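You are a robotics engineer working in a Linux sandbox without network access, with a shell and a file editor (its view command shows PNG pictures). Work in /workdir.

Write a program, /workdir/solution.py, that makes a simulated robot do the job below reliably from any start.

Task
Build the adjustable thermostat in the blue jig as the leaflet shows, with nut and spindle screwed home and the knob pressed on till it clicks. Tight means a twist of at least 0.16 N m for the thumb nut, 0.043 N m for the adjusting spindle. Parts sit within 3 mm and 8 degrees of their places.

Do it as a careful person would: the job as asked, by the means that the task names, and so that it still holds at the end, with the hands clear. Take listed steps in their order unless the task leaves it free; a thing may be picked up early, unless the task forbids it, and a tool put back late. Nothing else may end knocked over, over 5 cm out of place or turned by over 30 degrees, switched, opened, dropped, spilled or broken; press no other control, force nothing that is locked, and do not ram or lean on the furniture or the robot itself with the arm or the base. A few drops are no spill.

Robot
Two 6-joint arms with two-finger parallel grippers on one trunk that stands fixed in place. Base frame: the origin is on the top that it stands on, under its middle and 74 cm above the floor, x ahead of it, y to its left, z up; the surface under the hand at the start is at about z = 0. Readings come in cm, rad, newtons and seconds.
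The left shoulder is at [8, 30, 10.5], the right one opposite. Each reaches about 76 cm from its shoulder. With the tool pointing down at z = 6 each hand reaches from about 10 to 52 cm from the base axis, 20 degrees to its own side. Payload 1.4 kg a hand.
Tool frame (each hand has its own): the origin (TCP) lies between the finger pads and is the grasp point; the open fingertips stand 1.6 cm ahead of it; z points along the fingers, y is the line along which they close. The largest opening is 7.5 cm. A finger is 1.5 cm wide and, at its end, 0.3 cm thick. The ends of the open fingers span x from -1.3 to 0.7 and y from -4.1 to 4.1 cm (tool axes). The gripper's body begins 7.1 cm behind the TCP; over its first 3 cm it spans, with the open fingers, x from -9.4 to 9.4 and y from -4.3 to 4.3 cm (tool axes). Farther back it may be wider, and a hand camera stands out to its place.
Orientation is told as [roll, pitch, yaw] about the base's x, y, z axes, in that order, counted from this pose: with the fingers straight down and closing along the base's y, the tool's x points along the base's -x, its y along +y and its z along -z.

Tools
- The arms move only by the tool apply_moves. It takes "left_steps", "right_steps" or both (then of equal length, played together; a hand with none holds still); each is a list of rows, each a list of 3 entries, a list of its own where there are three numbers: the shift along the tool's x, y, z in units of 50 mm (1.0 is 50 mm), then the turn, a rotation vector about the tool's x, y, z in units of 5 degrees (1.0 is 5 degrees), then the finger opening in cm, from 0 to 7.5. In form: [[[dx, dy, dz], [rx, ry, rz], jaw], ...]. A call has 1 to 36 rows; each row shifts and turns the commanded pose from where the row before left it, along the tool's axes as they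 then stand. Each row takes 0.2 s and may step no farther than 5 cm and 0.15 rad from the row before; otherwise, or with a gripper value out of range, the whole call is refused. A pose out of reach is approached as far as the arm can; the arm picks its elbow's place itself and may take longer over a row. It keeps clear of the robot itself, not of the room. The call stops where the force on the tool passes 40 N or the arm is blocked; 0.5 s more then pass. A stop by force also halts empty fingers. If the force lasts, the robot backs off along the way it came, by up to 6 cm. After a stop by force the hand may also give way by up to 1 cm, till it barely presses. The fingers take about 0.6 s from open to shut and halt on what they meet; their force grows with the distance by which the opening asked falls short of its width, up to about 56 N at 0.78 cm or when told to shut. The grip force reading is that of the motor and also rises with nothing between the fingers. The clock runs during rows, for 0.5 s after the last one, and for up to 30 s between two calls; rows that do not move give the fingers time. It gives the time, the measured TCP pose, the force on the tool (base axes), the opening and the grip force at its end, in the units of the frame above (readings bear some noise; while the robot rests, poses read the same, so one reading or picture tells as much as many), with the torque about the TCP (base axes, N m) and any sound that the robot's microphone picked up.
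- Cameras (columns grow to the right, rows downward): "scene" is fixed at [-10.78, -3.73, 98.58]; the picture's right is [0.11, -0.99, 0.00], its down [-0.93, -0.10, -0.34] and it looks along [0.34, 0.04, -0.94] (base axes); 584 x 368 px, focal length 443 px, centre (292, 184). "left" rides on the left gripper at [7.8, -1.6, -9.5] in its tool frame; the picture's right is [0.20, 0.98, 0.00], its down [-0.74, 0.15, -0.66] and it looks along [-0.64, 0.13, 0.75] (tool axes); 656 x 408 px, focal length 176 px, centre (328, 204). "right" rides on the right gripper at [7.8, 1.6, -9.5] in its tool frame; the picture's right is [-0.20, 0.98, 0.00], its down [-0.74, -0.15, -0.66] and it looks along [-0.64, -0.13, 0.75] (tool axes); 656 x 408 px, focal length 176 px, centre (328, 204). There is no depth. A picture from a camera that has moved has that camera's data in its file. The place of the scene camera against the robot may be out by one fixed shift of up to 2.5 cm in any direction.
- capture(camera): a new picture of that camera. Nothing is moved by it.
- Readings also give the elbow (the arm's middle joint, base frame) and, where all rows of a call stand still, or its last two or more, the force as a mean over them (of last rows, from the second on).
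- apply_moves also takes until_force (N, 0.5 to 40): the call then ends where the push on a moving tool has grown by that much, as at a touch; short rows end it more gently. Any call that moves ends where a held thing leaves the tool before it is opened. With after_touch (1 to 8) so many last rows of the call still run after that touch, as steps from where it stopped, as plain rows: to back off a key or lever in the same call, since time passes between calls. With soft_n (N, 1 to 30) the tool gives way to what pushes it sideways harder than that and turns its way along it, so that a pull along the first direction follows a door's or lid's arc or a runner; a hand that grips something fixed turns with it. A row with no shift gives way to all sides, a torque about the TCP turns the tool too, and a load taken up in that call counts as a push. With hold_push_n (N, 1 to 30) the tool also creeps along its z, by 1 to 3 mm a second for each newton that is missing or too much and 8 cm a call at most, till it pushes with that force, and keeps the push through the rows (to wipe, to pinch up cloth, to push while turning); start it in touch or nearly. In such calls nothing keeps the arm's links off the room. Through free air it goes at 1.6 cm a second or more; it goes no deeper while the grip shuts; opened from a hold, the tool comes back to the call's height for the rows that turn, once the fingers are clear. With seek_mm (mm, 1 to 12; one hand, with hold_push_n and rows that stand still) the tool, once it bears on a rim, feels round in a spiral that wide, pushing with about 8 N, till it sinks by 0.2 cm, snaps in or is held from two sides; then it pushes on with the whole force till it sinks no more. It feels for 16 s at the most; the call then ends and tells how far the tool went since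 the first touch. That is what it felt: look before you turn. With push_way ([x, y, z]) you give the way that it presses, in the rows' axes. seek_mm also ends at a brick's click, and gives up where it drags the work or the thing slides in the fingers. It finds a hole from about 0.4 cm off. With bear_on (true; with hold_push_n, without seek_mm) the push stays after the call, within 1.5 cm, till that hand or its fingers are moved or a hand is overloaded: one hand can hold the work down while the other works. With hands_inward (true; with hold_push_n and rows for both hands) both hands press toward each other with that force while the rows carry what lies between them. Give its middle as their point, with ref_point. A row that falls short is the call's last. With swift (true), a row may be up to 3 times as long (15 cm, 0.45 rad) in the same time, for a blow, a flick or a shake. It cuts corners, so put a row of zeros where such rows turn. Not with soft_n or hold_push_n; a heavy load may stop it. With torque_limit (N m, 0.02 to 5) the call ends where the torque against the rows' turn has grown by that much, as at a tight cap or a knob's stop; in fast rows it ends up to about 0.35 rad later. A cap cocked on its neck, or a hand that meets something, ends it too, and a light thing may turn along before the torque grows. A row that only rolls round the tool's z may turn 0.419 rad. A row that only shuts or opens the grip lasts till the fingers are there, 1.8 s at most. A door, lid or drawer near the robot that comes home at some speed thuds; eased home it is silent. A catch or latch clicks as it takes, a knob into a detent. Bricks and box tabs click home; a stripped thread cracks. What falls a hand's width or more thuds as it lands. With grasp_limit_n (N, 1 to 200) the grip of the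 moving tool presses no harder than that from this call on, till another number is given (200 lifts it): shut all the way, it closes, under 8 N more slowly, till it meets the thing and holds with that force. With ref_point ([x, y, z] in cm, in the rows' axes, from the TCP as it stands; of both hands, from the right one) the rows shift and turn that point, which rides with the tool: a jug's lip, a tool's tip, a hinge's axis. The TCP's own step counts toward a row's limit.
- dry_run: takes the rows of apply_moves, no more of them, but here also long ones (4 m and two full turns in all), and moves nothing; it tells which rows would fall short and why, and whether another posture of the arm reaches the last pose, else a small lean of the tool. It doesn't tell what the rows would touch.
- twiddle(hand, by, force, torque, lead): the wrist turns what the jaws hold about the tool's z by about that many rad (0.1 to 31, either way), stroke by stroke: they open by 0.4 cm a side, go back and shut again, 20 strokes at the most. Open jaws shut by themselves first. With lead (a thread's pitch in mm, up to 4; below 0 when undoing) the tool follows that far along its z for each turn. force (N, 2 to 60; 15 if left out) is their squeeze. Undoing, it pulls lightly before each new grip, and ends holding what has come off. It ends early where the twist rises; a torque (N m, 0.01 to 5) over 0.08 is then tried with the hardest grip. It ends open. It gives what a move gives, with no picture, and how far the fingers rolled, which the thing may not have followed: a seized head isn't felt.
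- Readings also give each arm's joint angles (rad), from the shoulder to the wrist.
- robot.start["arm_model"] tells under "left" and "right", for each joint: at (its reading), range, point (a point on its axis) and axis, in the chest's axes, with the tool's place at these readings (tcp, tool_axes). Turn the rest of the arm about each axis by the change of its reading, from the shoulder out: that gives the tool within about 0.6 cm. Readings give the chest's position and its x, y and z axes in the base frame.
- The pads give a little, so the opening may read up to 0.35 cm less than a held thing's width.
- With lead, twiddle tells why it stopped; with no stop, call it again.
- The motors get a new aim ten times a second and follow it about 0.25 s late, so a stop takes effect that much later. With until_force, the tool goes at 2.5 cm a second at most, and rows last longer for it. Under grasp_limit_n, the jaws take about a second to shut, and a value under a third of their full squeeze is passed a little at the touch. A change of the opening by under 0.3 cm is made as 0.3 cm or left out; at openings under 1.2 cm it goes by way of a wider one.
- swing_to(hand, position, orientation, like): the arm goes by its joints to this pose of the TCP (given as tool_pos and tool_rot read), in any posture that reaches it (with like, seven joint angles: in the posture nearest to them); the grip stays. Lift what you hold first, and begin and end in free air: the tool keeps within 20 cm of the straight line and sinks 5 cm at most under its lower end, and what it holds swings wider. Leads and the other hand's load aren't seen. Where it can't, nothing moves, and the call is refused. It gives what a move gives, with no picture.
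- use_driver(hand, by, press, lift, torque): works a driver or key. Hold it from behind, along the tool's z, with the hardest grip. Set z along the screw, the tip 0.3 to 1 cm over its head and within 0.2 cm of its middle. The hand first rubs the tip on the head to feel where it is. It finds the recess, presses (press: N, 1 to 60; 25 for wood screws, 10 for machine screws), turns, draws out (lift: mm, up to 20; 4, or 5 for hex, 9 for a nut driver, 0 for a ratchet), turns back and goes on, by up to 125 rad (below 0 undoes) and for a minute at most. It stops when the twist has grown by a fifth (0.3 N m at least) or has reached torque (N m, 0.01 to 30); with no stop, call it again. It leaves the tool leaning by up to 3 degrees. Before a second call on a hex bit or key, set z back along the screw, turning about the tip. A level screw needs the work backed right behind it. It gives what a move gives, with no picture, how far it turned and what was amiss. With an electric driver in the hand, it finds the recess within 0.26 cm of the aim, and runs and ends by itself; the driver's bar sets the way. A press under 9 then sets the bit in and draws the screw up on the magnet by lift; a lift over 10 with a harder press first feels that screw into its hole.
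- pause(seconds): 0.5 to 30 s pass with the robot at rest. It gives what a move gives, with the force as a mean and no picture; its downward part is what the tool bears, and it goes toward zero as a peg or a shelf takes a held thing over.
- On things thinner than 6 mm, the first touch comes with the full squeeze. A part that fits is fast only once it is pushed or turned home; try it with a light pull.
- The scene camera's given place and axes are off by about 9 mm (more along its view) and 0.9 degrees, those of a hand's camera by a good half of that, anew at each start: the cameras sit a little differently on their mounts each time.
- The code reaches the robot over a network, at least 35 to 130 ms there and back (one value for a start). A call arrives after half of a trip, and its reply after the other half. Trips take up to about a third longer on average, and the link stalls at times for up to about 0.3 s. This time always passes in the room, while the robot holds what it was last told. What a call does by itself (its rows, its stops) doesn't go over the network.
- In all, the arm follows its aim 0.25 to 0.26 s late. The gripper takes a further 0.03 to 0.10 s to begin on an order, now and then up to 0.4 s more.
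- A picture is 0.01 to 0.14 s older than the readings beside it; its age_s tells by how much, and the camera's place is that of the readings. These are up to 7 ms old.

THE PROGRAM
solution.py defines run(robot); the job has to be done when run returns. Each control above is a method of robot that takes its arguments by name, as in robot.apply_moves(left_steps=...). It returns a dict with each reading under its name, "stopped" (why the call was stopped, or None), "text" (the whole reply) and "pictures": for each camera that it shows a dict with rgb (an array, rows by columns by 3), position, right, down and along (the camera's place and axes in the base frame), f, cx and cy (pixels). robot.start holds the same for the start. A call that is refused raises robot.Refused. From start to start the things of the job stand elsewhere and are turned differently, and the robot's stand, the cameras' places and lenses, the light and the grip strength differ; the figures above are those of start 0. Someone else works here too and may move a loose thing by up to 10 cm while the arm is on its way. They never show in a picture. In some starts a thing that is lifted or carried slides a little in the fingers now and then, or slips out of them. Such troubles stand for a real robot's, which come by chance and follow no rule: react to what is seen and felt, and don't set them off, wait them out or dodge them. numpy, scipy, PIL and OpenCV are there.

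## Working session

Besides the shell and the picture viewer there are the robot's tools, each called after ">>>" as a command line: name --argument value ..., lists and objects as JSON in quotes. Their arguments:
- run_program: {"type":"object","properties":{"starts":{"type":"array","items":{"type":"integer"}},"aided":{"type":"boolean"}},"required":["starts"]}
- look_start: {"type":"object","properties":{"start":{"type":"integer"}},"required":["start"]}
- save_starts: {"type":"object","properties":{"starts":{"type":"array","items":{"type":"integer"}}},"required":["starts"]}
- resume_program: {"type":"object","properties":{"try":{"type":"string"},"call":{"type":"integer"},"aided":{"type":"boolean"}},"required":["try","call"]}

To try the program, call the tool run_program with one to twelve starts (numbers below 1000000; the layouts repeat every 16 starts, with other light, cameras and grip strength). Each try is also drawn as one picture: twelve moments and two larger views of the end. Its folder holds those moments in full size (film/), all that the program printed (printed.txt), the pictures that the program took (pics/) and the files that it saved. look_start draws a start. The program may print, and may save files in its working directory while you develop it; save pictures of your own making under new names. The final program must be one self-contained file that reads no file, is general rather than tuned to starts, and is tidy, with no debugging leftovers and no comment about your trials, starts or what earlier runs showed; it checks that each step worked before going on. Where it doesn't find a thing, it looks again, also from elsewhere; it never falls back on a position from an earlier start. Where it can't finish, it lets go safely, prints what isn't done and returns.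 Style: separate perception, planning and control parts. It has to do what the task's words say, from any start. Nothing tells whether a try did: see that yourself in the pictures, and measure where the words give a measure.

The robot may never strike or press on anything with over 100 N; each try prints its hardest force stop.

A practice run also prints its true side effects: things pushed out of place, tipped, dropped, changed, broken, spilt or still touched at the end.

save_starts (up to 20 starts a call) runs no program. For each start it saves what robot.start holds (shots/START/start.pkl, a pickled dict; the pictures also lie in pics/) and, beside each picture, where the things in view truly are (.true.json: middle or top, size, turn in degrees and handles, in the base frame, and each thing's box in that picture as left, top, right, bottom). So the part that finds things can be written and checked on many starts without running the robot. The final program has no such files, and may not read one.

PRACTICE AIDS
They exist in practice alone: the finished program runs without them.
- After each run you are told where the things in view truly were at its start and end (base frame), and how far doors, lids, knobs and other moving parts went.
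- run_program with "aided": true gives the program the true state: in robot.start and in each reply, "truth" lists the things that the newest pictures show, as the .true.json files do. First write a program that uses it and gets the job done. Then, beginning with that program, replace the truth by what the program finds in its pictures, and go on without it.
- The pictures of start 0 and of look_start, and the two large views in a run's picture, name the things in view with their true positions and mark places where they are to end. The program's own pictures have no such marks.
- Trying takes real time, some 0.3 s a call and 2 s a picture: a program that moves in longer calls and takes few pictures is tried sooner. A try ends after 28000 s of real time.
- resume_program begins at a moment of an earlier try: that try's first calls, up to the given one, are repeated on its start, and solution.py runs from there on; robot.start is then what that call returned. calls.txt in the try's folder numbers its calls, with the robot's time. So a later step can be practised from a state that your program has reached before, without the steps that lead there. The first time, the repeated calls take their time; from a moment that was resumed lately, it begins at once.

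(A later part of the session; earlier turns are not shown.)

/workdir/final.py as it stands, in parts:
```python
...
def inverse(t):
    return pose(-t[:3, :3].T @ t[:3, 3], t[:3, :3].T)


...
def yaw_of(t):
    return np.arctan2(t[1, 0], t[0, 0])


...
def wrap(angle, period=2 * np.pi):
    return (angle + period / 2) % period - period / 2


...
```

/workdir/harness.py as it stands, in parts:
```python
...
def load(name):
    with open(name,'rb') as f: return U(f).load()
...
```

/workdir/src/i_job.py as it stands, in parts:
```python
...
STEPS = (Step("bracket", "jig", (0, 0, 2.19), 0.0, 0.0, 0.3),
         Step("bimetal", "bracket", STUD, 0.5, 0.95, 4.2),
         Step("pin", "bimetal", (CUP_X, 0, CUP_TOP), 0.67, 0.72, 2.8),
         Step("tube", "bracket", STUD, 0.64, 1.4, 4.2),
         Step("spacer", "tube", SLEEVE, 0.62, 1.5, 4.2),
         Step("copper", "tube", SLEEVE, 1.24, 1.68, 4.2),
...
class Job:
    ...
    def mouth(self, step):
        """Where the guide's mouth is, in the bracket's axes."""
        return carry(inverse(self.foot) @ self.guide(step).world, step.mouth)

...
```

```bash
cd /workdir && cat src/b_models.py; for r in runs/030_* runs/033_* runs/034_*; do [ -f $r/log.txt ] && echo $r $(grep "LOWER" $r/log.txt | awk '$5=="False"{print $4}' | sort | uniq -c | awk '{printf "%s:%s ",$2,$1}'); done
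```

```text
from a_geometry import *
# =============================================================================
# Geometry: the kit and the hand
# =============================================================================
# The fixtures' x runs to the robot's right, their y away from it.  A part's z
# is its axis in the finished thermostat, and its x points from stud to post.

PLATE = 0.12          # thickness of the three blades
SPACER = 0.62         # height of a ceramic spacer
JIG_FLOOR = 1.9       # height of the pocket's floor
STUD_X, STUD_TOP, PAD_TOP, POST_TOP = -2.1, 4.2, 0.5, 2.76
CUP_X, CUP_TOP, BUSH_X, BUSH_TOP = 4.1, 0.7, 2.8, 0.7
BOARD_TOP, PEG_SEAT, RAIL_TOP, RACK_FLOOR = 1.6, 2.4, 1.4, 0.48
BOARD_PEGS = ((-4.4, -6.0), (0.0, -6.0), (4.4, -6.0), (-4.4, -1.2), (4.4, -1.2))
SPINDLE_HOLE = (4.4, 3.6)
TIP, TIP_NEAR, TIP_FAR = 1.6, 0.74, -0.37      # the finger's end, in the tool frame


def screws(x, y, z):
    return [disc(side * x, y, 0.345, z, z + 0.04, "screw") for side in (1, -1)]


def peg(x, y, seat, spigot):
    return [disc(x, y, seat, BOARD_TOP, PEG_SEAT, "green"), disc(x, y, spigot, PEG_SEAT, 2.66, "green")]


def blade(paint, hole, arm, tail=None):
    pieces = [square(0, 0, 0.9, 0, PLATE, paint, [square(0, 0, hole, 0, PLATE)]), taper(0.9, *arm, 0, PLATE, paint)]
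    return pieces + ([taper(-3.0, -0.9, tail, tail, 0, PLATE, paint)] if tail else [])


def annulus(paint, radius, bore, height):
    return [disc(0, 0, radius, 0, height, paint, [disc(0, 0, bore, 0, height)])]


def finger(side):
    """One finger; y counts from its pad.  Sections are (z, near x, far x, inner y, outer y)."""
    sections = ((TIP, TIP_NEAR, TIP_FAR, 0.0, 0.28), (-1.1, 0.75, -2.78, 0.067, 0.75),
                (-5.47, 0.75, -6.0, 0.356, 2.57), (-6.1, 0.75, -7.7, 0.42, 2.58))
    rings = [[(near, side * inner, z), (far, side * inner, z), (far, side * outer, z), (near, side * outer, z)]
             for z, near, far, inner, outer in sections]
    faces = [(0, 1, 2, 3), (4, 5, 6, 7), (0, 1, 5, 4), (1, 2, 6, 5), (2, 3, 7, 6), (3, 0, 4, 7)]
    return Shape([Hull(a + b, faces, "hand") for a, b in zip(rings, rings[1:])], 0.15)


SHAPES = {name: Shape(pieces, step) for name, step, pieces in (
    ("jig", 0.12, [block(-6.3, 6.3, -2.6, 2.6, 0, 2.19, "blue", [block(-3.765, 3.765, -1.16, 1.16, JIG_FLOOR, 2.19)]),
                   disc(-4.3, -1.9, 0.49, 2.19, 2.21, "white"), *screws(5.41, 0, 2.19)]),
    ("board", 0.15, [block(-6.6, 6.6, -8.2, 8.2, 0, BOARD_TOP, "green",
                           [square(-4.4, 3.6, 0.475, 0.6, BOARD_TOP), disc(*SPINDLE_HOLE, 0.345, 0.6, BOARD_TOP),
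                            disc(0, -1.1, 0.26, 0.9, BOARD_TOP)]),
                     *(piece for place in BOARD_PEGS[:3] for piece in peg(*place, 0.845, 0.565)),
                     *peg(*BOARD_PEGS[3], 0.5, 0.23), *peg(*BOARD_PEGS[4], 0.7, 0.25), *screws(5.6, 7.22, BOARD_TOP)]),
    ("rack", 0.15, [block(-4.4, 4.4, -8.8, 8.8, 0, RACK_FLOOR, "green"), *screws(3.6, 0, RACK_FLOOR),
                    *(block(x - 0.2, x + 0.2, -8.6, 8.6, RACK_FLOOR, RAIL_TOP - 0.02, "green") for x in (-1.5, 1.5))]),
    ("bracket", 0.08, [block(-3.7, 3.7, -1.1, 1.1, 0, 0.29, "steel"), block(-3.2, 0.58, -1.0, 1.0, 0.29, PAD_TOP, "steel"),
                       square(STUD_X, 0, 0.245, PAD_TOP, 2.9, "steel"), disc(STUD_X, 0, 0.25, 2.9, 4.02, "steel"),
                       disc(STUD_X, 0, 0.25, 4.02, STUD_TOP - 0.03, "steel", top=0.15),
                       block(2.96, 3.65, -0.6, 0.6, 0.29, POST_TOP, "steel"), disc(3.3, 0, 0.2, POST_TOP, 3.29, "steel"),
                       disc(3.3, 0, 0.2, 3.29, 3.44, "steel", top=0.11)]),
    ("bimetal", 0.08, blade("zinc", 0.3, (4.6, 0.65, 0.55))
     + [disc(CUP_X, 0, 0.4, PLATE, CUP_TOP, "zinc", [disc(CUP_X, 0, 0.28, 0.2, CUP_TOP)])]),
    ("copper", 0.08, blade("copper", 0.473, (3.5, 0.455, 0.352), 0.325) + [disc(3.1, 0, 0.2, PLATE, 0.39, "steel")]),
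    ("brass", 0.08, blade("brass", 0.473, (4.4, 0.455, 0.26), 0.405) + [disc(3.1, 0, 0.2, -0.27, 0, "steel")]),
    ("bridge", 0.08, [block(-1.0, 6.0, -0.9, 0.9, 0, 0.19, "steel",
                            [square(0, 0, 0.3, 0, 0.19), disc(5.4, 0, 0.25, 0, 0.19), disc(BUSH_X, 0, 0.33, 0, 0.19)]),
                      disc(BUSH_X, 0, 0.65, 0.19, BUSH_TOP, "brass", [disc(BUSH_X, 0, 0.41, 0.19, BUSH_TOP)])]),
    ("spacer", 0.08, annulus("white", 1.105, 0.665, SPACER)),
    ("washer", 0.06, annulus("steel", 0.705, 0.32, 0.17)),
    ("ring", 0.08, annulus("red", 1.21, 0.39, 0.42)),
    ("nut", 0.08, [disc(0, 0, 0.6, 0, 0.3, "brass", [disc(0, 0, 0.3, 0, 0.3)]),
                   disc(0, 0, 1.19, 0.3, 1.19, "brass", [disc(0, 0, 0.3, 0.3, 1.19)])]),
    ("pin", 0.05, [disc(0, 0, 0.198, 0, 1.27, "white")]),
    ("tube", 0.06, [square(0, 0, 0.425, 0, 2.08, "white", [square(0, 0, 0.286, 0, 2.08)])]),
    ("knob", 0.08, [disc(0, 0, 1.28, 0, 1.4, "black", [disc(0, 0, 0.39, 0, 1.4)]),
                    disc(0, 0, 1.28, 1.4, 1.7, "table", top=1.06)]),      # its top shines like the table
    ("spindle", 0.08, [disc(0, 0, 0.28, 0, 1.0, "steel"), disc(0, 0, 0.5, 1.0, 2.0, "steel"),
                       disc(0, 0, 0.9, 2.0, 3.0, "steel"), disc(0, 0, 0.3, 3.0, 4.5, "steel"),
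                       disc(0, 0, 0.3, 4.5, 4.68, "steel", top=0.15)]),
    ("palm", 2.0, [block(-9.6, 1.0, -6.3, 6.3, -7.6, -6.1, "hand"), block(-9.4, 0.4, -4.7, 4.7, -10.2, -7.6, "hand"),
                   disc(-4.5, 0, 3.3, -20.0, -10.2, "hand")]),
    ("stalk", 1.5, [block(6.9, 9.9, -3.0, 3.0, -12.0, -8.8, "hand"), block(-1.0, 6.9, -2.0, 2.0, -16.0, -10.5, "hand")]),
    ("leaflet", 3.0, [Hull([(x, y, z) for x in (-21.5, 21.5) for y, z in ((0, 0), (13.0, 27.0), (20.0, 0))],
                           [(0, 1, 2), (3, 4, 5), (0, 1, 4, 3), (1, 2, 5, 4), (2, 0, 3, 5)], "white")]),
    ("link", 3.0, [disc(0, 0, 4.2, -3.0, 30.0, "hand")]),
    ("foot", 3.0, [block(-5.0, 6.0, -5.5, 5.5, 0, 14.0, "hand")]),
    ("trunk", 3.0, [disc(0, 0, 5.0, 0, 4.5, "hand"), disc(0, 0, 4.0, 4.5, 60.0, "hand")]),
)}
FINGERS = (finger(1), finger(-1))
ROUND = ("spacer", "washer", "ring", "nut", "pin", "knob", "spindle")
PLATES = ("bimetal", "copper", "brass", "bridge")
REVERSIBLE = ("spacer", "washer", "ring", "pin", "tube")
ATTITUDES = {"upright": (0, 0, 0), "lying": (0, np.pi / 2, 0), "flipped": (np.pi, 0, 0),
             "left": (-np.pi / 2, 0, 0), "right": (np.pi / 2, 0, 0)}
# The round mark (x and radius) that tells one face of a part from the other.
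MARKS = {"nut": (0, 0.6), "knob": (0, 0.39), "copper": (3.1, 0.2), "brass": (3.1, 0.2), "bimetal": (CUP_X, 0.4),
         "bridge": (BUSH_X, 0.65)}
# How else a part may lie after a fall.
TUMBLES = {"bracket": ["left", "right"], "nut": ["flipped", "lying"], "knob": ["flipped", "lying"], "pin": ["lying"],
           "tube": ["lying"], **{name: ["flipped"] for name in PLATES}}
runs/033_start33 brass:19
runs/033_start34 copper:1
runs/033_start35 pin:1
runs/033_start39 copper:1
runs/034_start36
runs/034_start37 brass:20
runs/034_start38 bracket:1
runs/034_start40 pin:3
runs/034_start41 nut:2
runs/034_start42
runs/034_start43 copper:1 pin:1
runs/034_start44
runs/034_start45 copper:2
runs/034_start46 tube:4
runs/034_start47 brass:1 ring:1
runs/034_start48 tube:1
```

```bash
cd /workdir && cat mont.py; cat t45.py | head -30; cat > t56.py <<'EOF'
from harness import *
from t45 import R
import glob
for run in sorted(glob.glob('runs/033_*')+glob.glob('runs/034_*')):
    out=[]
    for k in (4,5,6,7,8,9):
        try: job=load(f'{run}/ck_{k}.pkl')[0]
        except Exception: continue
        tube=job.stack[3]; l=inverse(job.foot)@tube.world; m=job.mouth(STEPS[4])
        out.append('%d:(%.2f %.2f %.2f y%.0f)'%(k,(m[0]-STUD_X)*10,m[1]*10,(m[2]-2.72)*10,np.degrees(wrap(yaw_of(l),np.pi/2))))
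    print(run[5:],*out)
EOF
./py t56.py
```

```text
import sys,cv2,numpy as np
run,cols,scale=sys.argv[1],int(sys.argv[2]),float(sys.argv[3])
ims=[cv2.imread(f'runs/{run}/dbg/{int(n):04d}.jpg') for n in sys.argv[4:]]
ims=[cv2.resize(i,None,fx=scale,fy=scale,interpolation=cv2.INTER_AREA) for i in ims]
h,w=max(i.shape[0] for i in ims),max(i.shape[1] for i in ims)
ims=[np.pad(i,((0,h-i.shape[0]),(0,w-i.shape[1]),(0,0))) for i in ims]+[np.zeros((h,w,3),'u1')]*(-len(ims)%cols)
cv2.imwrite('v/m.png',np.vstack([np.hstack(ims[k:k+cols]) for k in range(0,len(ims),cols)]))
from harness import *
import harness
class R:
    Refused=Exception; start={}; calls=0
    def dry_run(s,**k): return {'text':''}
harness.ROBOT[0]=R()
for name in SHAPES if 0 else []:
    if name in BY_SIZE:
        for a in attitudes_of(name,True): r=stencil(name,a).rest; print(name,a,f'{np.degrees(tilt_of(r)):.0f}',r[2].round(2),end=' | ')
print()
def show(part,way,direct,dt):
    s=part.world
    print(f'{part.name:8} {dt:5.1f}s',*([None] if way is None else ['direct' if direct else f'RELAY {way.goal[:3,3].round(1)} tilt {np.degrees(tilt_of(way.goal)):.0f}',f'{way.merit:.2f}',way.arm.side[0],'tip',carry(way.hold,[0,0,TIP]),'tilts %.0f %.0f'%tuple(180-np.degrees(tilt_of(x@way.hold)) for x in (s,way.goal)),(s@way.hold)[:3,0]]),flush=True)
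def plan(job,n):
    step=STEPS[n]; part=job.loose(step.name); pl=job.planner
    for a in job.rig.arms: a.q=PARKED.copy(); a.hand.local=a.hand_pose(a.q)
    goal, rise = job.on_guide(step, step.release), max(step.clear, STUD_TOP) + 1.0 - step.release
    t=time.time(); way,direct=pl.move_for(part,goal,rise); show(part,way,direct,time.time()-t); return way,direct
if __name__=='__main__':
  for f in sys.argv[1:]:
    for n in range(15):
        try: job=load(f'runs/{f}/ck_{n}.pkl')[0]
        except FileNotFoundError: continue
        job.planner.stances={}
        plan(job,n)

033_start33 4:(0.13 -0.07 0.07 y1) 5:(0.02 -0.08 0.47 y0) 6:(0.36 0.15 0.51 y-0) 7:(0.27 0.20 0.51 y-1) 8:(0.14 0.35 0.61 y-15) 9:(0.17 0.23 0.62 y-15)
033_start34 4:(-0.32 -0.69 0.01 y3) 5:(-0.14 -0.34 0.28 y1) 6:(-0.25 -0.33 0.29 y0) 7:(-0.27 -0.30 0.32 y1) 8:(-0.35 -0.17 0.27 y45) 9:(-0.08 -0.03 0.30 y45)
033_start35 4:(0.39 0.13 0.28 y-0) 5:(0.15 0.04 0.29 y-1) 6:(-0.07 0.27 0.32 y-2) 7:(0.21 0.15 0.31 y-2) 8:(0.20 0.27 0.18 y-30) 9:(0.09 0.23 0.17 y-30)
033_start39 4:(-0.07 -0.11 0.41 y-0) 5:(0.28 -0.20 0.46 y-1) 6:(0.08 -0.14 0.53 y2) 7:(0.13 -0.21 0.55 y1) 8:(0.06 -0.45 0.40 y45) 9:(0.01 -0.35 0.47 y45)
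034_start36 4:(0.25 -0.22 0.31 y-1) 5:(0.16 -0.01 0.45 y0) 6:(0.08 -0.11 0.49 y1) 7:(0.15 0.03 0.54 y1) 8:(0.35 0.05 0.48 y-30) 9:(0.15 0.11 0.47 y-30)
034_start37 4:(-0.37 0.17 0.43 y-1) 5:(0.14 -0.04 0.60 y-0) 6:(0.10 0.19 0.62 y-1) 7:(0.51 -0.04 0.62 y-1) 8:(-0.03 0.01 0.53 y45) 9:(0.02 -0.07 0.50 y45)
034_start38 4:(-0.10 0.28 0.36 y0) 5:(-0.42 0.24 0.24 y1) 6:(-0.26 0.01 0.20 y-1) 7:(-0.16 0.03 0.22 y-1) 8:(-0.08 0.16 0.20 y-45) 9:(0.02 0.08 0.24 y-45)
034_start40 4:(-0.31 -0.16 0.35 y-0) 5:(-0.28 0.01 0.30 y1) 6:(-0.42 -0.06 0.43 y1) 7:(-0.39 0.11 0.49 y1) 8:(-0.21 0.09 0.46 y15) 9:(-0.45 0.15 0.40 y15)
034_start41 4:(-0.05 -0.13 0.38 y-0) 5:(0.40 0.14 0.54 y0) 6:(0.55 -0.24 0.58 y1) 7:(0.28 -0.17 0.56 y1) 8:(0.18 -0.30 0.58 y30) 9:(0.31 -0.23 0.61 y30)
034_start42 4:(0.16 -0.34 0.67 y1) 5:(0.46 -0.24 0.82 y-0) 6:(0.21 -0.35 0.78 y-0) 7:(0.06 -0.41 0.74 y-1) 8:(0.07 -0.38 0.66 y0) 9:(-0.08 -0.40 0.68 y0)
034_start43 4:(0.38 -0.22 0.32 y-1) 5:(0.24 -0.22 0.49 y-3) 6:(0.08 -0.25 0.47 y-1) 7:(0.18 -0.24 0.47 y-1) 8:(0.34 -0.24 0.44 y45) 9:(0.07 -0.13 0.39 y45)
034_start44
034_start45 4:(0.16 -0.25 0.40 y-1) 5:(0.26 -0.29 0.37 y-1) 6:(0.04 0.06 0.30 y0) 7:(0.20 0.02 0.29 y0) 8:(0.11 -0.18 0.30 y-30) 9:(0.09 -0.13 0.31 y-30)
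034_start46
034_start47 4:(0.20 -0.38 0.52 y-1) 5:(-0.10 -0.15 0.47 y-2) 6:(-0.06 -0.20 0.43 y-1) 7:(0.04 -0.08 0.39 y-1) 8:(-0.07 -0.23 0.41 y-45) 9:(-0.03 -0.11 0.34 y-45)
034_start48 4:(0.28 -0.20 0.30 y0) 5:(0.29 0.09 0.19 y-1) 6:(0.18 -0.07 0.19 y-1) 7:(0.16 -0.01 0.28 y-2) 8:(0.14 -0.15 0.32 y15) 9:(0.18 -0.03 0.31 y15)
```

```bash
cd /workdir && ./py mont.py 034_start37 2 0.8 146 147 150 155
```

```text
(no output)
```

View /workdir/v/m.png

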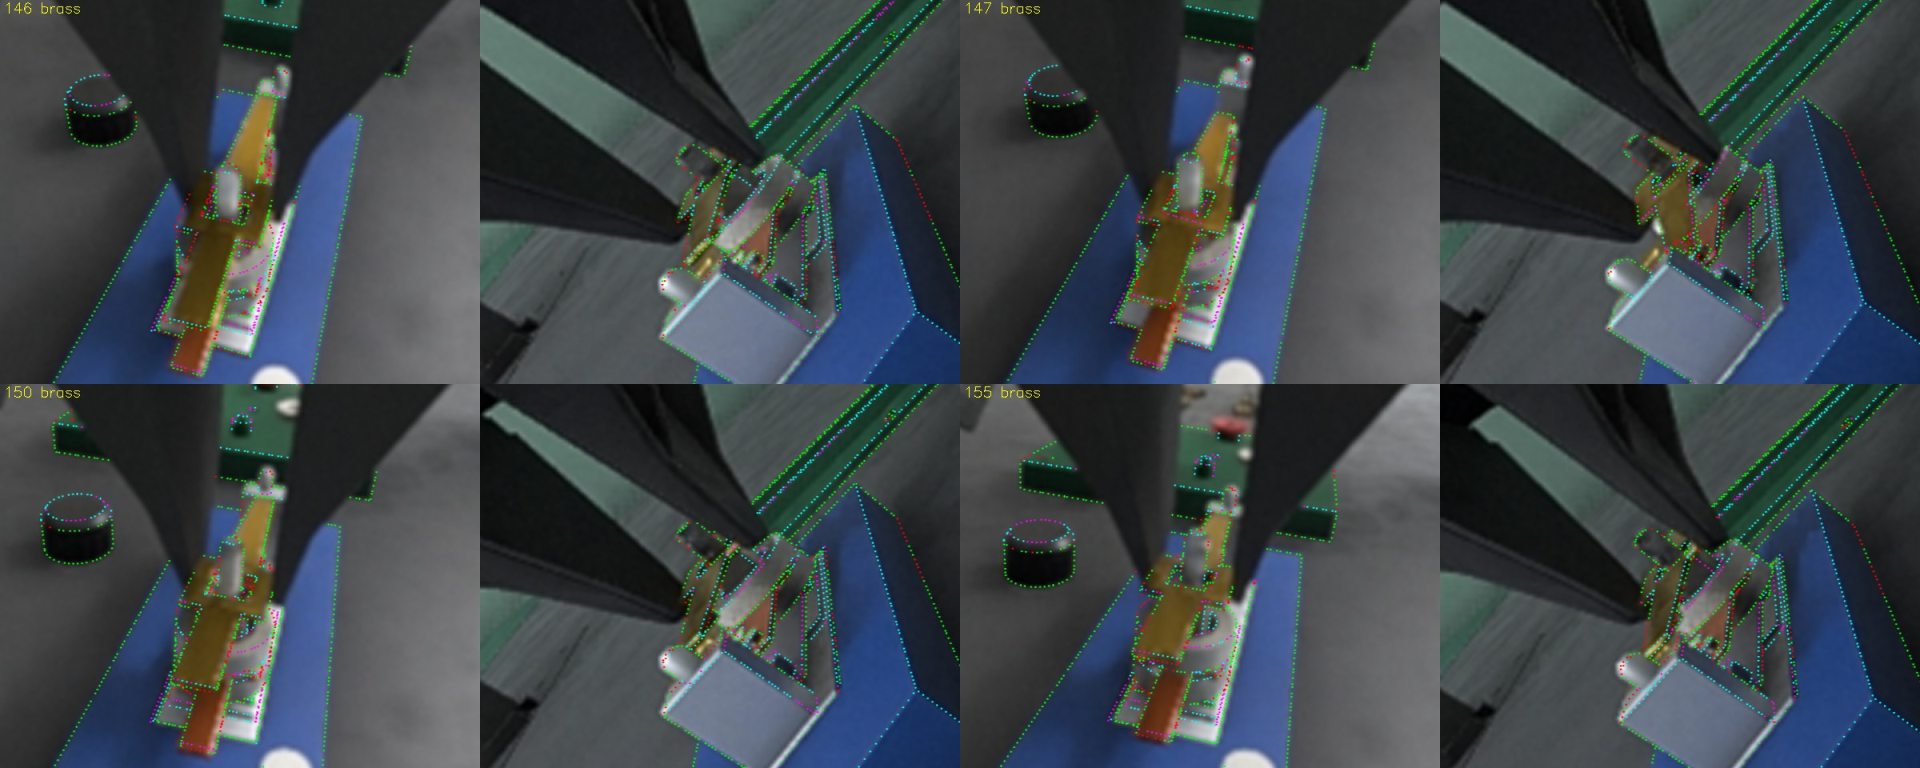

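```bash
cd /workdir && for r in 034_start37 033_start33; do echo $r; grep "SCENERY" runs/$r/log.txt | cut -c1-100; grep -v "route\|objection" runs/$r/log.txt | cut -c1-170 | awk '/PICKED brass/{p=1} /DONE brass/{print; exit} p{ if ($0~/LOWER|viewpoint|RECOVER|PICKED|EXAMINE/) { if ($0~/LOWER/) print $1,$5,$6,"|",rel,"|",last2,"|",st; else print $0; rel=""} if ($0~/RELOCATE/) {match($0,/\[[^\]]*\|[^\]]*\] HELD/); rel=substr($0,RSTART,RLENGTH-5)} if ($0~/look/) {last2=last; match($0,/HELD\[[^\]]*\]/); last=$3 " " substr($0,RSTART,RLENGTH)} if ($0~/settle/) {split($0,a,"->"); st=a[2]} }'; done
```

```text
034_start37
[48 71s] SCENERY True 17.1s {'jig': array([26.58,  1.06]), 'board': array([ 30.64, -18.96]), 'rack':
[2031 1335s] PICKED brass left 1.74 T[34.3, 20.8, 4.2] -93/1 z[3.9, 4.4]
[2035 1338s] viewpoint right 0.5s [26.4   2.77  4.78] [  6.11 -20.05   4.29]
[2082 False 0.36 | [0.3 -0.0 0.8|25 166 22] | look141 HELD[10 -1 -0|0/2 y2] |  [0.3 -0.2 -2.8|33 -26 -9]
[2106 False 0.33 | [0.6 -0.1 0.9|-3 160 31] | look146 HELD[9 -1 0|1/1 y1] |  [-0.3 -0.7 -2.2|4 9 -15]
[2130 False 0.30 | [0.5 -0.1 0.5|-33 139 12] | look150 HELD[10 -1 0|1/1 y-0] |  [-0.1 -0.3 -2.3|-13 -4 9]
[2155 False 0.38 | [-0.8 -0.1 0.9|1 98 6] | look155 HELD[10 -0 -0|2/1 y-0] |  [-0.1 0.0 -2.6|-5 -19 14]
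[2196 False 0.34 |  | look162 HELD[10 -0 -0|1/1 y-0] |  [-0.1 -0.9 -3.0|9 -8 -7]
[2216 False 0.33 |  | look166 HELD[10 -0 0|2/1 y-1] |  [-1.1 -0.6 -3.2|16 -11 -6]
[2235 False 0.36 |  | look170 HELD[10 -1 -0|2/2 y0] |  [-0.6 -0.7 -3.6|27 -14 -7]
[2250 1762s] viewpoint right 0.7s [26.52  2.84  4.81] [ -0.07 -13.11  12.04]
[2285 False 0.33 |  | look179 HELD[10 -1 -0|2/2 y0] |  [-0.2 -0.9 -3.2|33 -22 -13]
[2324 False 0.35 |  | look185 HELD[9 -0 1|3/2 y-1] |  [-0.7 0.2 -3.2|33 -27 13]
[2345 False 0.31 |  | look189 HELD[9 -0 0|0/0 y-1] |  [0.1 -0.3 -2.5|-2 -9 7]
[2363 False 0.37 | [0.1 0.0 0.0|-13 -7 -1] | look193 HELD[10 -1 0|1/1 y-1] |  [-0.6 -0.7 -3.1|21 -12 -10]
[2383 False 0.36 | [0.2 -0.0 0.1|-6 46 2] | look197 HELD[10 0 0|1/1 y-1] |  [-0.3 -0.3 -3.2|24 -24 15]
[2406 False 0.34 |  | look201 HELD[10 -0 -0|1/1 y-1] |  [-0.2 -0.1 -2.7|11 -16 15]
[2427 False 0.42 |  | look205 HELD[9 -0 0|2/2 y-0] |  [-1.4 -0.5 -3.7|32 -20 9]
[2447 2158s] viewpoint right 1.0s [26.57  2.73  4.8 ] [ -1.95 -13.36   4.28]
[2479 False 0.38 |  | look214 HELD[9 -0 1|2/2 y-0] |  [-0.2 -0.2 -3.3|22 -18 7]
[2501 False 0.25 |  | look218 HELD[10 -0 -0|2/2 y0] |  [0.2 0.0 -2.1|34 -6 14]
[2521 False 0.18 |  | look222 HELD[9 -0 0|2/2 y-0] |  [-0.3 -0.1 -1.7|-3 8 1]
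[2543 False 0.42 |  | look226 HELD[9 -0 0|1/0 y0] |  [-0.9 -1.0 -3.4|17 2 -3]
[2564 False 0.20 |  | look231 HELD[9 -0 -0|1/1 y0] |  [-1.0 0.3 -1.4|25 -27 -1]
[2596 False 0.18 |  | look236 HELD[10 -0 -0|1/1 y1] |  [-0.5 -0.2 -1.5|14 -15 -4]
[2619 True 0.17 |  | look240 HELD[10 -0 -0|1/1 y-1] |  [-0.8 -0.2 -1.3|15 -16 5]
[2626 2553s] EXAMINE brass 0.85/310x2 1.38 [-0.1 0.4 0.7|-9 14 -1] tilt 1.0 T[27.6, 2.3, 3.9] -90/0 z[3.6, 4.1]
[2626 2553s] DONE brass T[27.6, 2.3, 3.9] -90/0 z[3.6, 4.1] T[27.5, 1.0, 4.0] -90/0 z[1.9, 6.1]
033_start33
[48 52s] SCENERY True 7.1s {'jig': array([27.32,  1.24]), 'board': array([ 31.34, -18.77]), 'rack': 
[1892 1004s] PICKED brass left 1.74 T[34.0, 20.8, 4.3] -90/1 z[4.1, 4.6]
[1896 1009s] viewpoint right 0.7s [27.74  2.78  4.79] None
[1898 1010s] viewpoint right 0.7s [27.74  2.78  4.79] [-12.48 -12.    12.33]
[1928 False 0.42 | [-0.1 0.7 -0.1|-8 -1 -21] | look140 HELD[-3 -1 -0|1/1] |  [0.8 -1.0 -3.8|22 -16 17]
[1944 False 0.35 |  | look144 HELD[-4 -1 -0|3/2] |  [0.3 -0.5 -3.2|25 -42 -9]
[1974 False 0.32 |  | look150 HELD[-4 -1 -0|2/3] |  [-0.0 -0.3 -3.4|30 -41 9]
[2007 False 0.37 | [-0.4 -0.0 0.5|12 23 5] | look156 HELD[-3 -1 0|2/2] |  [0.3 -0.7 -3.7|16 -40 -8]
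[2028 False 0.40 |  | look160 HELD[-3 -1 -1|2/1] |  [0.3 -0.3 -3.8|2 -38 -6]
[2049 False 0.44 |  | look165 HELD[-3 -1 0|3/2] |  [-0.1 -0.3 -3.9|19 -38 14]
[2067 1215s] viewpoint right 0.6s [27.75  2.74  4.77] [ -2.32 -14.97  12.53]
[2104 False 0.31 |  | look175 HELD[-4 -1 -0|2/2] |  [0.2 0.4 -3.2|24 -29 9]
[2123 False 0.41 |  | look180 HELD[-4 -1 1|2/2] |  [-1.0 -0.3 -3.8|22 -34 10]
[2139 False 0.37 |  | look184 HELD[-3 -0 1|3/1] |  [-0.1 -0.1 -3.3|2 -41 4]
[2155 False 0.38 |  | look188 HELD[-3 -0 0|4/2] |  [-0.0 -0.9 -3.7|26 -39 4]
[2177 False 0.40 |  | look193 HELD[-3 -1 0|2/2] |  [0.1 -0.4 -3.9|18 -25 22]
[2199 False 0.44 |  | look198 HELD[-3 -0 -0|3/2] |  [-0.7 -0.1 -4.4|27 -30 21]
[2219 1586s] viewpoint right 1.2s [27.74  2.71  4.77] [  3.7  -18.99   3.7 ]
[2252 False 0.44 |  | look208 HELD[-3 -0 -0|1/2] |  [-0.9 -0.2 -4.0|19 -18 18]
[2273 False 0.44 |  | look213 HELD[-3 -1 0|2/2] |  [-0.4 -0.3 -4.2|23 -29 19]
[2292 False 0.45 |  | look217 HELD[-2 -1 -1|0/0] |  [-0.5 -0.6 -4.2|12 -14 6]
[2310 False 0.41 |  | look221 HELD[-3 -1 0|1/1] |  [-0.5 0.1 -4.0|5 -29 15]
[2343 False 0.44 |  | look227 HELD[-3 -1 -0|1/1] |  [-0.1 -0.7 -3.8|13 -20 15]
[2369 False 0.45 |  | look232 HELD[-3 -1 -0|1/1] |  [-0.7 -0.3 -4.3|8 -25 22]
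[2377 1950s] RECOVER the brass does not go onto the tube T[27.5, 2.2, 5.0] -93/1 z[4.8, 5.3]
[2659 2035s] PICKED brass left 1.74 T[34.1, 20.7, 4.4] -93/1 z[4.1, 4.6]
[2664 2041s] viewpoint right 0.7s [27.78  2.8   4.79] [-19.75  -7.09   2.54]
[2699 False 0.42 |  | look253 HELD[-3 -1 0|1/1] |  [-0.4 -0.6 -3.7|8 -11 -1]
[2727 True 0.03 | [-0.2 0.7 0.0|-45 3 -24] | look259 HELD[-4 -1 0|3/1] |  [-0.0 -0.1 -0.4|22 -21 8]
[2734 2132s] EXAMINE brass 0.73/468x2 1.17 [0.2 0.5 0.2|-13 16 11] tilt 1.2 T[27.4, 2.3, 3.9] -90/0 z[3.6, 4.1]
[2734 2132s] DONE brass T[27.4, 2.3, 3.9] -90/0 z[3.6, 4.1] T[27.5, 1.0, 4.0] -90/0 z[1.9, 6.1]
```

```bash
cd /workdir && cat src/f_arm.py
```

```text
from e_kinematics import *
# =============================================================================
# Control: moving the soft arms
# =============================================================================

# Friction holds each joint till its command lies some way off.  A command that goes past that
# dead zone for one row and comes back makes a fine step; a longer move is led by the drag.
DEAD_ZONE = np.array([11.0, 29.5, 21.4, 15.2, 18.0, 17.7]) * 1e-3
PULSE_GAIN = np.array([0.76, 0.89, 0.79, 0.59, 0.61, 0.6])
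DRAG = np.array([8.5, 19.0, 13.0, 11.5, 13.0, 12.5]) * 1e-3
SAG = np.array([0.0, 2.5, 2.3, 0.0, 0.0, 0.0]) * 1e-3
SCATTER = np.array([2.5, 3.2, 2.8, 1.8, 1.8, 1.5]) * 1e-3
PLAY = np.array([1.5, 0.5, 0.5, 1.5, 1.8, 0.5]) * 1e-3
STIFFNESS = np.array([80.0, 80.0, 80.0, 10.0, 10.0, 10.0])      # N m for each rad
JOINT_SETS = np.array(list(itertools.product((0, 1), repeat=6)))[1:]

# What parts the true arm from the readings: joint offsets, flex per N m, the base's shift, tilt and backlash.
USUAL_FAULTS = np.r_[np.zeros(9), 0.01, 0.01, 0.01, np.zeros(6), 0.0022]
FAULT_SPREAD = np.r_[np.full(6, 0.028), 0, 0.002, 0.003, 0.006, 0.006, 0.006, np.full(3, 0.3), 0.018, 0.018, 0.005, 0.001]
BASE_YAW, SHOULDER, WRIST_ROLL = np.eye(6)[[0, 1, 5]]
HAND_BALLS = np.array([(0, 0, 0, 2.6), (-1.2, 0, -2.5, 2.7), (-3, 0, -5, 3.4), (-4.4, 2, -8, 4.0), (-4.4, -2, -8, 4.0),
                       (-4.4, 0, -12.5, 4.3), (-4.4, 0, -16.6, 4.3), (8.4, 0, -10.4, 2.8), (3, 0, -13, 1.8)])
BALL_RADII = np.r_[HAND_BALLS[:, 3], 5.2, np.full(6, 4.0), np.full(5, 4.8), 7.0, 7.0]
OWN_BASE = slice(-7, None)
MAX_GAP = 7.5


class Setback(Exception):
    """A step did not work as planned."""


class Balk(Setback):
    """The robot would not go the way that it was told."""


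@functools.cache
def hand_points(gap):
    """Points on the edges of a hand with its fingers so far apart (tool frame)."""
    fingers = [np.vstack([shape.edges[::4, :3], shape.pieces[0].corners]) + [0, side * gap / 2, 0]
               for shape, side in zip(FINGERS, (1, -1))]
    return np.vstack(fingers + [SHAPES[name].edges[:, :3] for name in ("palm", "stalk")])


class Arm:
    """One arm: where its hand truly is, and how to bring it elsewhere."""

    def __init__(self, rig, side):
        start, self.belief = rig.robot.start, rig.belief
        self.rig, self.side = rig, side
        self.kinematics = Kinematics(start["arm_model"][side], start["chest position"])
        self.command = self._reading(start)
        self.q, self.jaw, self.load = self.kinematics.solve(self.command), MAX_GAP, None
        self.lag = 0.0      # where the base stands in its backlash, from -1 to 1
        self.dead_zone = np.array([DEAD_ZONE, DEAD_ZONE])
        self.faults = self.belief.reset(Numbers(USUAL_FAULTS), np.diag(FAULT_SPREAD ** 2))
        self.hand = self.belief.reset(Frame(self.hand_pose(self.q)), spread(0.1, 0.005))
        self.belief.mix(self.hand, 1.0, self.faults, self._fault_rates(self.q))
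        mount = inverse(self.command) @ camera_pose(start["pictures"][side])
        self.camera = self.belief.reset(Frame(mount, self.hand), spread(0.4, 0.007))
        self.fingers = [Frame(np.eye(4), self.hand, shape, "finger") for shape in FINGERS]
        self.body = [Frame(np.eye(4), self.hand, SHAPES[name]) for name in ("palm", "stalk")]
        self.links = [Frame(np.eye(4), None, SHAPES["link"]) for _ in range(2)]
        self.foot = Frame(pose(self.kinematics.points[0] * [1, 1, 0]), None, SHAPES["foot"])
        self.absorb(start)

    # ---- the true arm ----

    def _reading(self, reply):
        turned = Rotation.from_euler("xyz", reply[self.side + "_tool_rot"]).as_matrix()
        return pose(reply[self.side + "_tool_pos"], turned @ TOOL_DOWN)

    def _weight_torques(self, q):
        """What the weight of the links beyond each joint puts on it, in N m."""
        points, axes = self.kinematics.joints(q)
        hand = carry_all(self.kinematics.tool_pose(q), np.array([[-3.5, 0, -10.0]]))
        centres = np.concatenate([(points[..., 1:3, :] + points[..., 2:4, :]) / 2, points[..., 4:5, :], hand], -2)
        weights = np.array([0.12, 0.1, 0.05, 0.09]) * (np.arange(6)[:, None] < [2, 3, 4, 6])
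        levers = weights @ centres - weights.sum(1)[:, None] * points
        return (np.cross(UP, levers) * axes).sum(-1)

    @property
    def backlash(self):
        return np.clip(self.faults.local[18], 0.001, 0.005)

    def _bend(self, q):
        faults = self.faults.local
        return faults[:6] + faults[6:12] * self._weight_torques(q) + faults[18] * self.lag * BASE_YAW

    def _base(self):
        foot = self.kinematics.points[0]
        return pose(foot + self.faults.local[12:15], self.faults.local[15:18]) @ pose(-foot)

    def _fault_rates(self, q):
        """The hand's twist for each unit of each fault."""
        tool = self.kinematics.tool_pose(q + self._bend(q))
        joints = self.kinematics.jacobian(q + self._bend(q), tool[:3, 3])
        joints = np.kron(np.eye(2), tool[:3, :3].T) @ joints
        base = twist_rates(pose(-self.kinematics.points[0]) @ tool)
        return np.c_[joints, joints * self._weight_torques(q), base, joints[:, 0] * self.lag]

    def hand_pose(self, q):
        """Where the hand truly is at these joint readings."""
        return self._base() @ self.kinematics.tool_pose(q + self._bend(q))

    def posture(self, hand_poses):
        """Joint readings that put the hand there, and their margin."""
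        true = self.kinematics.solve(inverse(self._base()) @ hand_poses)
        q = true - self._bend(true)
        return q, np.minimum(self.kinematics.margin(true), self.kinematics.margin(q))

    def balls(self, q):
        """Centres of balls of BALL_RADII that cover the whole arm."""
        points = self.kinematics.joints(q)[0]
        shares = np.linspace(0, 1, 6)[:, None]
        links = [points[..., j:j + 1, :] * (1 - shares) + points[..., j - 1:j, :] * shares for j in (3, 2)]
        return np.concatenate([carry_all(self.hand_pose(q), HAND_BALLS[:, :3]), points[..., 4:5, :], links[0],
                               links[1][..., 1:, :], points[..., :1, :] - np.outer([0, 4], UP)], -2)

    @property
    def solids(self):
        return [*self.fingers, *self.body, *self.links, self.foot]

    def solids_at(self, hand):
        """The hand's solids and its load, were the hand at this pose."""
        riders = [*self.fingers, *self.body] + [self.load] * bool(self.load)
        return [Frame(hand @ rider.local, None, rider.shape) for rider in riders]

    def absorb(self, reply):
        """Follows a reading; the hand's own error fades as the posture changes."""
        q = self.kinematics.solve(self._reading(reply))
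        step = np.abs(q - self.q)
        keep = np.exp(-np.linalg.norm(step) / 0.25)
        residue, before = twist_between(self.hand_pose(self.q), self.hand.local), self._fault_rates(self.q)
        self.lag = np.clip(self.lag - (q - self.q)[0] / self.backlash, -1, 1)
        self.q, self.hand.local, rates = q, self.hand_pose(q), self._fault_rates(q)
        self.hand.nudge(keep * residue)
        self.belief.mix(self.hand, keep, self.faults, rates - keep * before)
        play = rates[:, :6] * np.minimum(0.7 * step, 1.3 * PLAY)
        self.belief.widen(self.hand, (1 - keep ** 2) * spread(0.1, 0.005) + play @ play.T + spread(0.004, 0.0004))
        self.gap = max(reply[self.side + "_finger_gap"], 0.0)
        for finger, side in zip(self.fingers, (1, -1)):
            finger.local = pose((0, side * self.gap / 2, 0))
        points = self.kinematics.joints(q)[0]
        for link, start, end in zip(self.links, points[1:3], points[2:4]):
            link.local = pose(start, unit(np.cross(UP, end - start)) * np.arccos(unit(end - start)[2]))

    def view(self):
        return View(self.rig.call("capture", camera=self.side)["pictures"][self.side], self.camera)

    # ---- moves ----

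    def _rows(self, postures):
        poses = [self.command, *self.kinematics.tool_pose(np.array(postures))]
        twists = [twist_between(a, b) for a, b in zip(poses, poses[1:])]
        return [[(t[:3] / 5).tolist(), (np.degrees(t[3:]) / 5).tolist(), float(self.jaw)] for t in twists]

    def _send(self, postures, **options):
        """Commands these joint angles, one row each."""
        for first in range(0, len(postures), 36):
            batch = postures[first:first + 36]
            reply = self.rig.move("apply_moves", **{self.side + "_steps": self._rows(batch)}, **options)
            self.command = self.kinematics.tool_pose(batch[-1])
            if reply["stopped"]:
                self.relax()
                raise Setback(f"the {self.side} arm was stopped: {reply['stopped']}")
            if "short" in reply["text"]:
                self.relax()
                raise Balk(f"the {self.side} arm fell short")
        return reply

    def relax(self):
        """Sets the command to where the arm is, so that it presses on nothing."""
        here = self.kinematics.tool_pose(self.q - SAG)
        self.rig.move("swing_to", hand=self.side, position=here[:3, 3].tolist(),
                      orientation=Rotation.from_matrix(here[:3, :3] @ TOOL_DOWN).as_euler("xyz").tolist(),
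                      like=np.insert(self.q, 2, 0.0).tolist())
        self.command, self.dead_zone = here, np.array([DEAD_ZONE, DEAD_ZONE])

    def objection(self, postures):
        """What the robot itself has against going through these postures, if anything."""
        text = self.rig.call("dry_run", **{self.side + "_steps": self._rows(postures)})["text"]
        return text if "short" in text else ""

    def may_take(self, posture):
        """Whether the robot lets the arm take this posture, whatever it has against the way there."""
        return " 12 (" not in self.objection(np.linspace(self.q, posture, 13)[1:])

    def glide(self, postures, pace=3.0):
        """Goes through the postures along straight lines in joint space, at most `pace` cm a row."""
        commands = []
        for start, end in zip([self.q, *postures], postures):
            line = self.kinematics.tool_pose(np.linspace(start, end, 9))
            length = np.linalg.norm(np.diff(line[:, :3, 3], axis=0), axis=1).max() * 8
            swing = np.linalg.norm(turn_of(np.swapaxes(line[:-1, :3, :3], 1, 2) @ line[1:, :3, :3]), axis=1).max() * 8
            count = int(1.25 * max(length / pace, swing / 0.1)) + 1
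            shares = np.arange(1, count + 1) / count
            shares = shares - np.sin(2 * np.pi * shares) / (8 * np.pi)
            lead = DRAG * np.clip((end - start) / 0.002, -1, 1) - SAG
            commands += [start + share * (end - start) + lead for share in (*shares, 1.0)]
        self._send([*commands, commands[-1], postures[-1] - SAG])
        if len(commands) > 12:
            self.relax()

    def led(self, postures):
        """Commands that take the arm through closely spaced postures, one row each."""
        return postures + DRAG * np.clip(np.gradient(postures, axis=0) / 0.002, -1, 1) - SAG

    def yielding(self, postures, point, force):
        """How far the joints give way in each posture under a downward push on the point."""
        return np.array([self.kinematics.jacobian(q, point)[2] * -force / 100 / STIFFNESS for q in postures])

    def trace(self, commands):
        """Follows the commands without a halt; gives the twist about the vertical at their end."""
        return self._send([*commands], swift=True)[self.side + "_wrist_torque"][2]

    def push(self, point, force, posture):
        """Bears down on a point with this force, which the joints yield about this posture."""
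        now, goal = self.kinematics.solve(self.command), posture + self.yielding([posture], point, force)[0] - SAG
        self._send([*np.linspace(now, goal, 5)[1:], goal, goal])

    def _pulse(self, step):
        start, ways = self.q, ((step > 0).astype(int), np.arange(6))
        self._send([start + np.sign(step) * self.dead_zone[ways] + step / PULSE_GAIN - SAG, start + step - SAG])
        lacking = np.clip(np.sign(step) * (start + step - self.q), -0.004, 0.004) / PULSE_GAIN
        self.dead_zone[ways] = np.clip(self.dead_zone[ways] + 0.3 * lacking, 0.6 * DEAD_ZONE, 1.45 * DEAD_ZONE)

    def _best_step(self, frame, axes, miss, tolerance):
        """The joint step, by as few joints as will do, that is likeliest to end within the tolerance."""
        rates = np.kron(np.eye(2), axes.T) @ self.kinematics.jacobian(self.q, frame.place) / tolerance[:, None]
        used, lacking = rates * JOINT_SETS[:, None, :], miss / tolerance
        normal = np.swapaxes(used, 1, 2) @ used + np.diag(1e-4 * (rates ** 2).sum(0) + 1e-6)
        steps = np.linalg.solve(normal, (lacking @ used)[..., None])[..., 0]
        left = np.abs(steps @ rates.T - lacking)
        scatter = np.sqrt(JOINT_SETS * (SCATTER ** 2 + (0.08 * steps) ** 2) @ rates.T ** 2 + 0.02)
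        chance = np.log(ndtr((1 - left) / scatter) - ndtr((-1 - left) / scatter) + 1e-30).sum(1)
        return steps[(chance - 0.25 * (left ** 2).sum(1)).argmax()]

    def settle(self, frame, goal, tolerance, tries=8):
        """Brings a frame that rides on the hand to the goal, within a tolerance in the goal's axes."""
        for _ in range(tries):
            miss = miss_of(frame, goal)
            if (np.abs(miss) < tolerance).all():
                return True
            step = self._best_step(frame, goal[:3, :3], miss, tolerance)
            step[0] += (step[0] != 0) * self.backlash * (np.sign(step[0]) + self.lag)
            if np.abs(step).max() < 0.025:
                self._pulse(step)
            else:
                self.glide([self.q + step], pace=0.6)
        return bool((np.abs(miss_of(frame, goal)) < tolerance).all())

    def open(self, gap):
        self.jaw = min(gap, MAX_GAP)
        self._send([self.q - SAG])

    def shut(self, force):
        self.jaw = 0.0
        self._send([self.q - SAG] * 3, grasp_limit_n=force)


def miss_of(frame, goal):
    """The shift and turn, in the goal's axes, that the frame lacks."""
    return -twist_between(goal, frame.world)


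class Rig:
    """The robot with both its arms, which follow every reading."""

    def __init__(self, robot, belief):
        self.robot, self.belief, self.sounds = robot, belief, []
        self.arms = [Arm(self, side) for side in ("left", "right")]

    def call(self, control, **arguments):
        try:
            reply = getattr(self.robot, control)(**arguments)
        except self.robot.Refused as refusal:
            raise Balk(f"the robot refused a move: {refusal}") from None
        if reply.get("heard"):
            self.sounds.append(str(reply["heard"]))
        return reply

    def move(self, control, **arguments):
        reply = self.call(control, **arguments)
        for arm in self.arms:
            arm.absorb(reply)
        return reply

    def other(self, arm):
        return self.arms[1 - self.arms.index(arm)]
```

```bash
cd /workdir && grep -n "CONTACTS" -A22 src/h_plan.py | sed -n 1,40p; for r in runs/033_* runs/034_*; do echo ${r:5} $(grep SCENERY $r/log.txt | tail -1| sed 's/.*jig.: array(\(\[[^]]*\]\).*/\1/') $(grep "transfer brass" $r/log.txt | tail -1 | cut -d' ' -f5- | sed 's/.*direct//') $(grep -c "LOWER brass False" $r/log.txt); done
```

```text
14:CONTACTS = {
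15-    "bracket": [(STUD_X, 2.3, 0.8, 0.49, QUARTERS), (3.3, 2.1, 0.7, 1.2, ALONG), (3.3, 2.1, 0.7, 0.69, ACROSS)],
16-    "bimetal": [(x, 0.06, 0.38, 1.8, ALONG) for x in (-0.65, -0.45, -0.2, 0.3)],
17-    "copper": [(x, 0.06, 0.36, 1.8, ALONG) for x in (0.0, 0.3, 0.55)],
18-    "brass": [(x, 0.06, 0.36, 1.8, ALONG) for x in (0.15, 0.4, 0.65)],
19-    "bridge": [(x, 0.1, 0.55, 1.8, ALONG) for x in (2.2, 2.5, 2.8, 3.1, 3.4)],
20-    "tube": [(0, 1.55, 0.5, 0.85, ONE)], "pin": [(0, 1.0, 0.33, 0.4, ONE)],
21-    "spacer": [(0, 0.42, 0.33, 2.21, ONE)], "ring": [(0, 0.25, 0.25, 2.42, ONE)],
22-    "washer": [(0, 0.09, 0.15, 1.41, ONE)], "nut": [(0, 0.9, 0.45, 2.4, ONE)],
23-    "knob": [(0, 0.9, 0.6, 2.56, ONE)], "spindle": [(0, 2.5, 0.42, 1.8, ONE)],
24-}
25-# Poorer holds, for a part that lies where there is no room for the others.
26:SPARE_CONTACTS = {
27-    "bimetal": [(x, 0.06, 0.38, 1.38 - 0.054 * x, ALONG) for x in (1.9, 2.2, 2.5)],
28-    "copper": [(-2.3, 0.06, 0.4, 0.65, ALONG)], "brass": [(-2.3, 0.06, 0.4, 0.81, ALONG)],
29-}
30-# Holds that only serve to shift a part or to turn it over.
31:ROUGH_CONTACTS = {
32-    "bimetal": [(CUP_X, 0.06, 0.38, 1.16, ALONG)], "copper": [(3.0, 0.06, 0.36, 0.74, ALONG)],
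33-    "brass": [(3.6, 0.06, 0.36, 0.61, ALONG), (3.1, -0.25, 0.1, 0.4, ALONG)],
34-    "bridge": [(x, 0.1, 0.4, 1.8, ALONG) for x in (-0.6, 1.0, 4.5, 5.6)],
35-    "spindle": [(0, 2.5, 0.42, 2.0, ONE, skew) for skew in (0.45, -0.45)],
36-}
37-SHALLOW_BITES = ((0.25, 0.4), (0.12, 0.8))      # and how much poorer they are
38-PAD_PLACE = {"nut": 0.0, "spindle": 0.0, "knob": 0.0, "pin": 0.4, "tube": 0.25}      # along the tool's x
39-LEANS = np.radians(np.arange(-180, 180, 5))
40-PARKED = np.array([0.0, -0.5, 2.2, 0.05, np.pi / 2, 0.0])
41-RIGHTING_TILTS = (0.0, 0.15, 0.35, 0.7, 1.15, 1.3, 1.65, 1.85)      # at which a part is let go to topple the rest of the way
42-SPARE_GAP = 0.8       # how much wider than a part the fingers open
43-ROUTE_MARGIN = 1.5
44-ARM_MARGIN = 2.5      # how much more room the arms leave each other
45-STRANGER_HEIGHT = 9.5       # how tall things are taken to be that do not belong to the kit
46-
47-
48-def raised(poses, height):
49-    return pose(height * UP) @ poses
50-
51-
52-def spins_of(name):
53-    """The turns about its axis that leave a part as it was."""
033_start33 [27.32, 1.24] 1.21 left contact [ 0.52 -0. -0.3 ] toolz [-0.01 0.01 -1. ] toolx [0.05 1. 0.01] [-0. 1. -0.01] 19
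033_start34 [22.87, 5.99] 1.29 left contact [ 0.77 -0. -0.3 ] toolz [ 0. -0. -1.] toolx [ 0.05 1. -0. ] [0. 1. 0.] 0
033_start35 [22.63, 6.1 ] 0.97 left contact [ 0.77 0. -0.3 ] toolz [-0. -0.01 -1. ] toolx [ 0.02 1. -0.01] [0.01 1. 0. ] 0
033_start39 [22.94, 1.28] 0.91 left contact [ 0.77 0. -0.3 ] toolz [ 0.01 -0. -1. ] toolx [-0.01 1. -0. ] [-0.02 1. -0. ] 0
034_start36 [22.38, 10.95] 1.25 left contact [ 0.52 0. -0.3 ] toolz [-0.03 0.01 -1. ] toolx [0.15 0.99 0. ] [ 0. 1. -0.] 0
034_start37 [26.58, 1.06] 1.24 left contact [ 0.77 0. -0.3 ] toolz [ 0.01 -0. -1. ] toolx [ 0.04 1. -0. ] [-0.01 1. -0. ] 20
034_start38 [26.73, 0.95] 0.86 left contact [ 0.65 -0. -0.18] toolz [-0.01 -0.26 -0.97] toolx [-0.01 0.97 -0.26] [-0.01 0.97 -0.26] 0
034_start40 [22.47, 6. ] 1.36 left contact [ 0.52 0. -0.3 ] toolz [-0.01 -0. -1. ] toolx [-0. 1. -0.] [-0. 1. -0.] 0
034_start41 [22.88, 16.05] 1.25 left contact [ 0.77 0. -0.3 ] toolz [-0.01 -0. -1. ] toolx [-0.01 1. -0. ] [ 0.02 1. -0. ] 0
034_start42 [26.8 , 0.96] 1.18 left contact [ 0.77 -0. -0.3 ] toolz [-0.01 -0. -1. ] toolx [ 0.08 1. -0.01] [ 0.01 1. -0. ] 0
034_start43 [27.36, -4.07] 0.94 left contact [ 0.86 -0. -0.28] toolz [-0.02 -0.09 -1. ] toolx [ 0.06 0.99 -0.09] [ 0.02 1. -0.09] 0
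034_start44 [22.65, 5.87] 0
034_start45 [23. , 5.71] 0.82 left contact [ 0.77 -0. -0.3 ] toolz [ 0.03 -0. -1. ] toolx [0.08 1. 0. ] [-0. 1. 0.] 0
034_start46 [26.71, 0.87] 0
034_start47 [22.99, -8.97] 0.68 left contact [ 1.01 -0. -0.24] toolz [-0.01 -0.18 -0.98] toolx [ 0. 0.98 -0.18] [ 0.02 0.98 -0.17] 1
034_start48 [27.78, 11.25] 1.26 left contact [ 0.77 -0. -0.3 ] toolz [ 0.01 -0. -1. ] toolx [ 0.03 1. -0. ] [-0. 1. 0.01] 0
```

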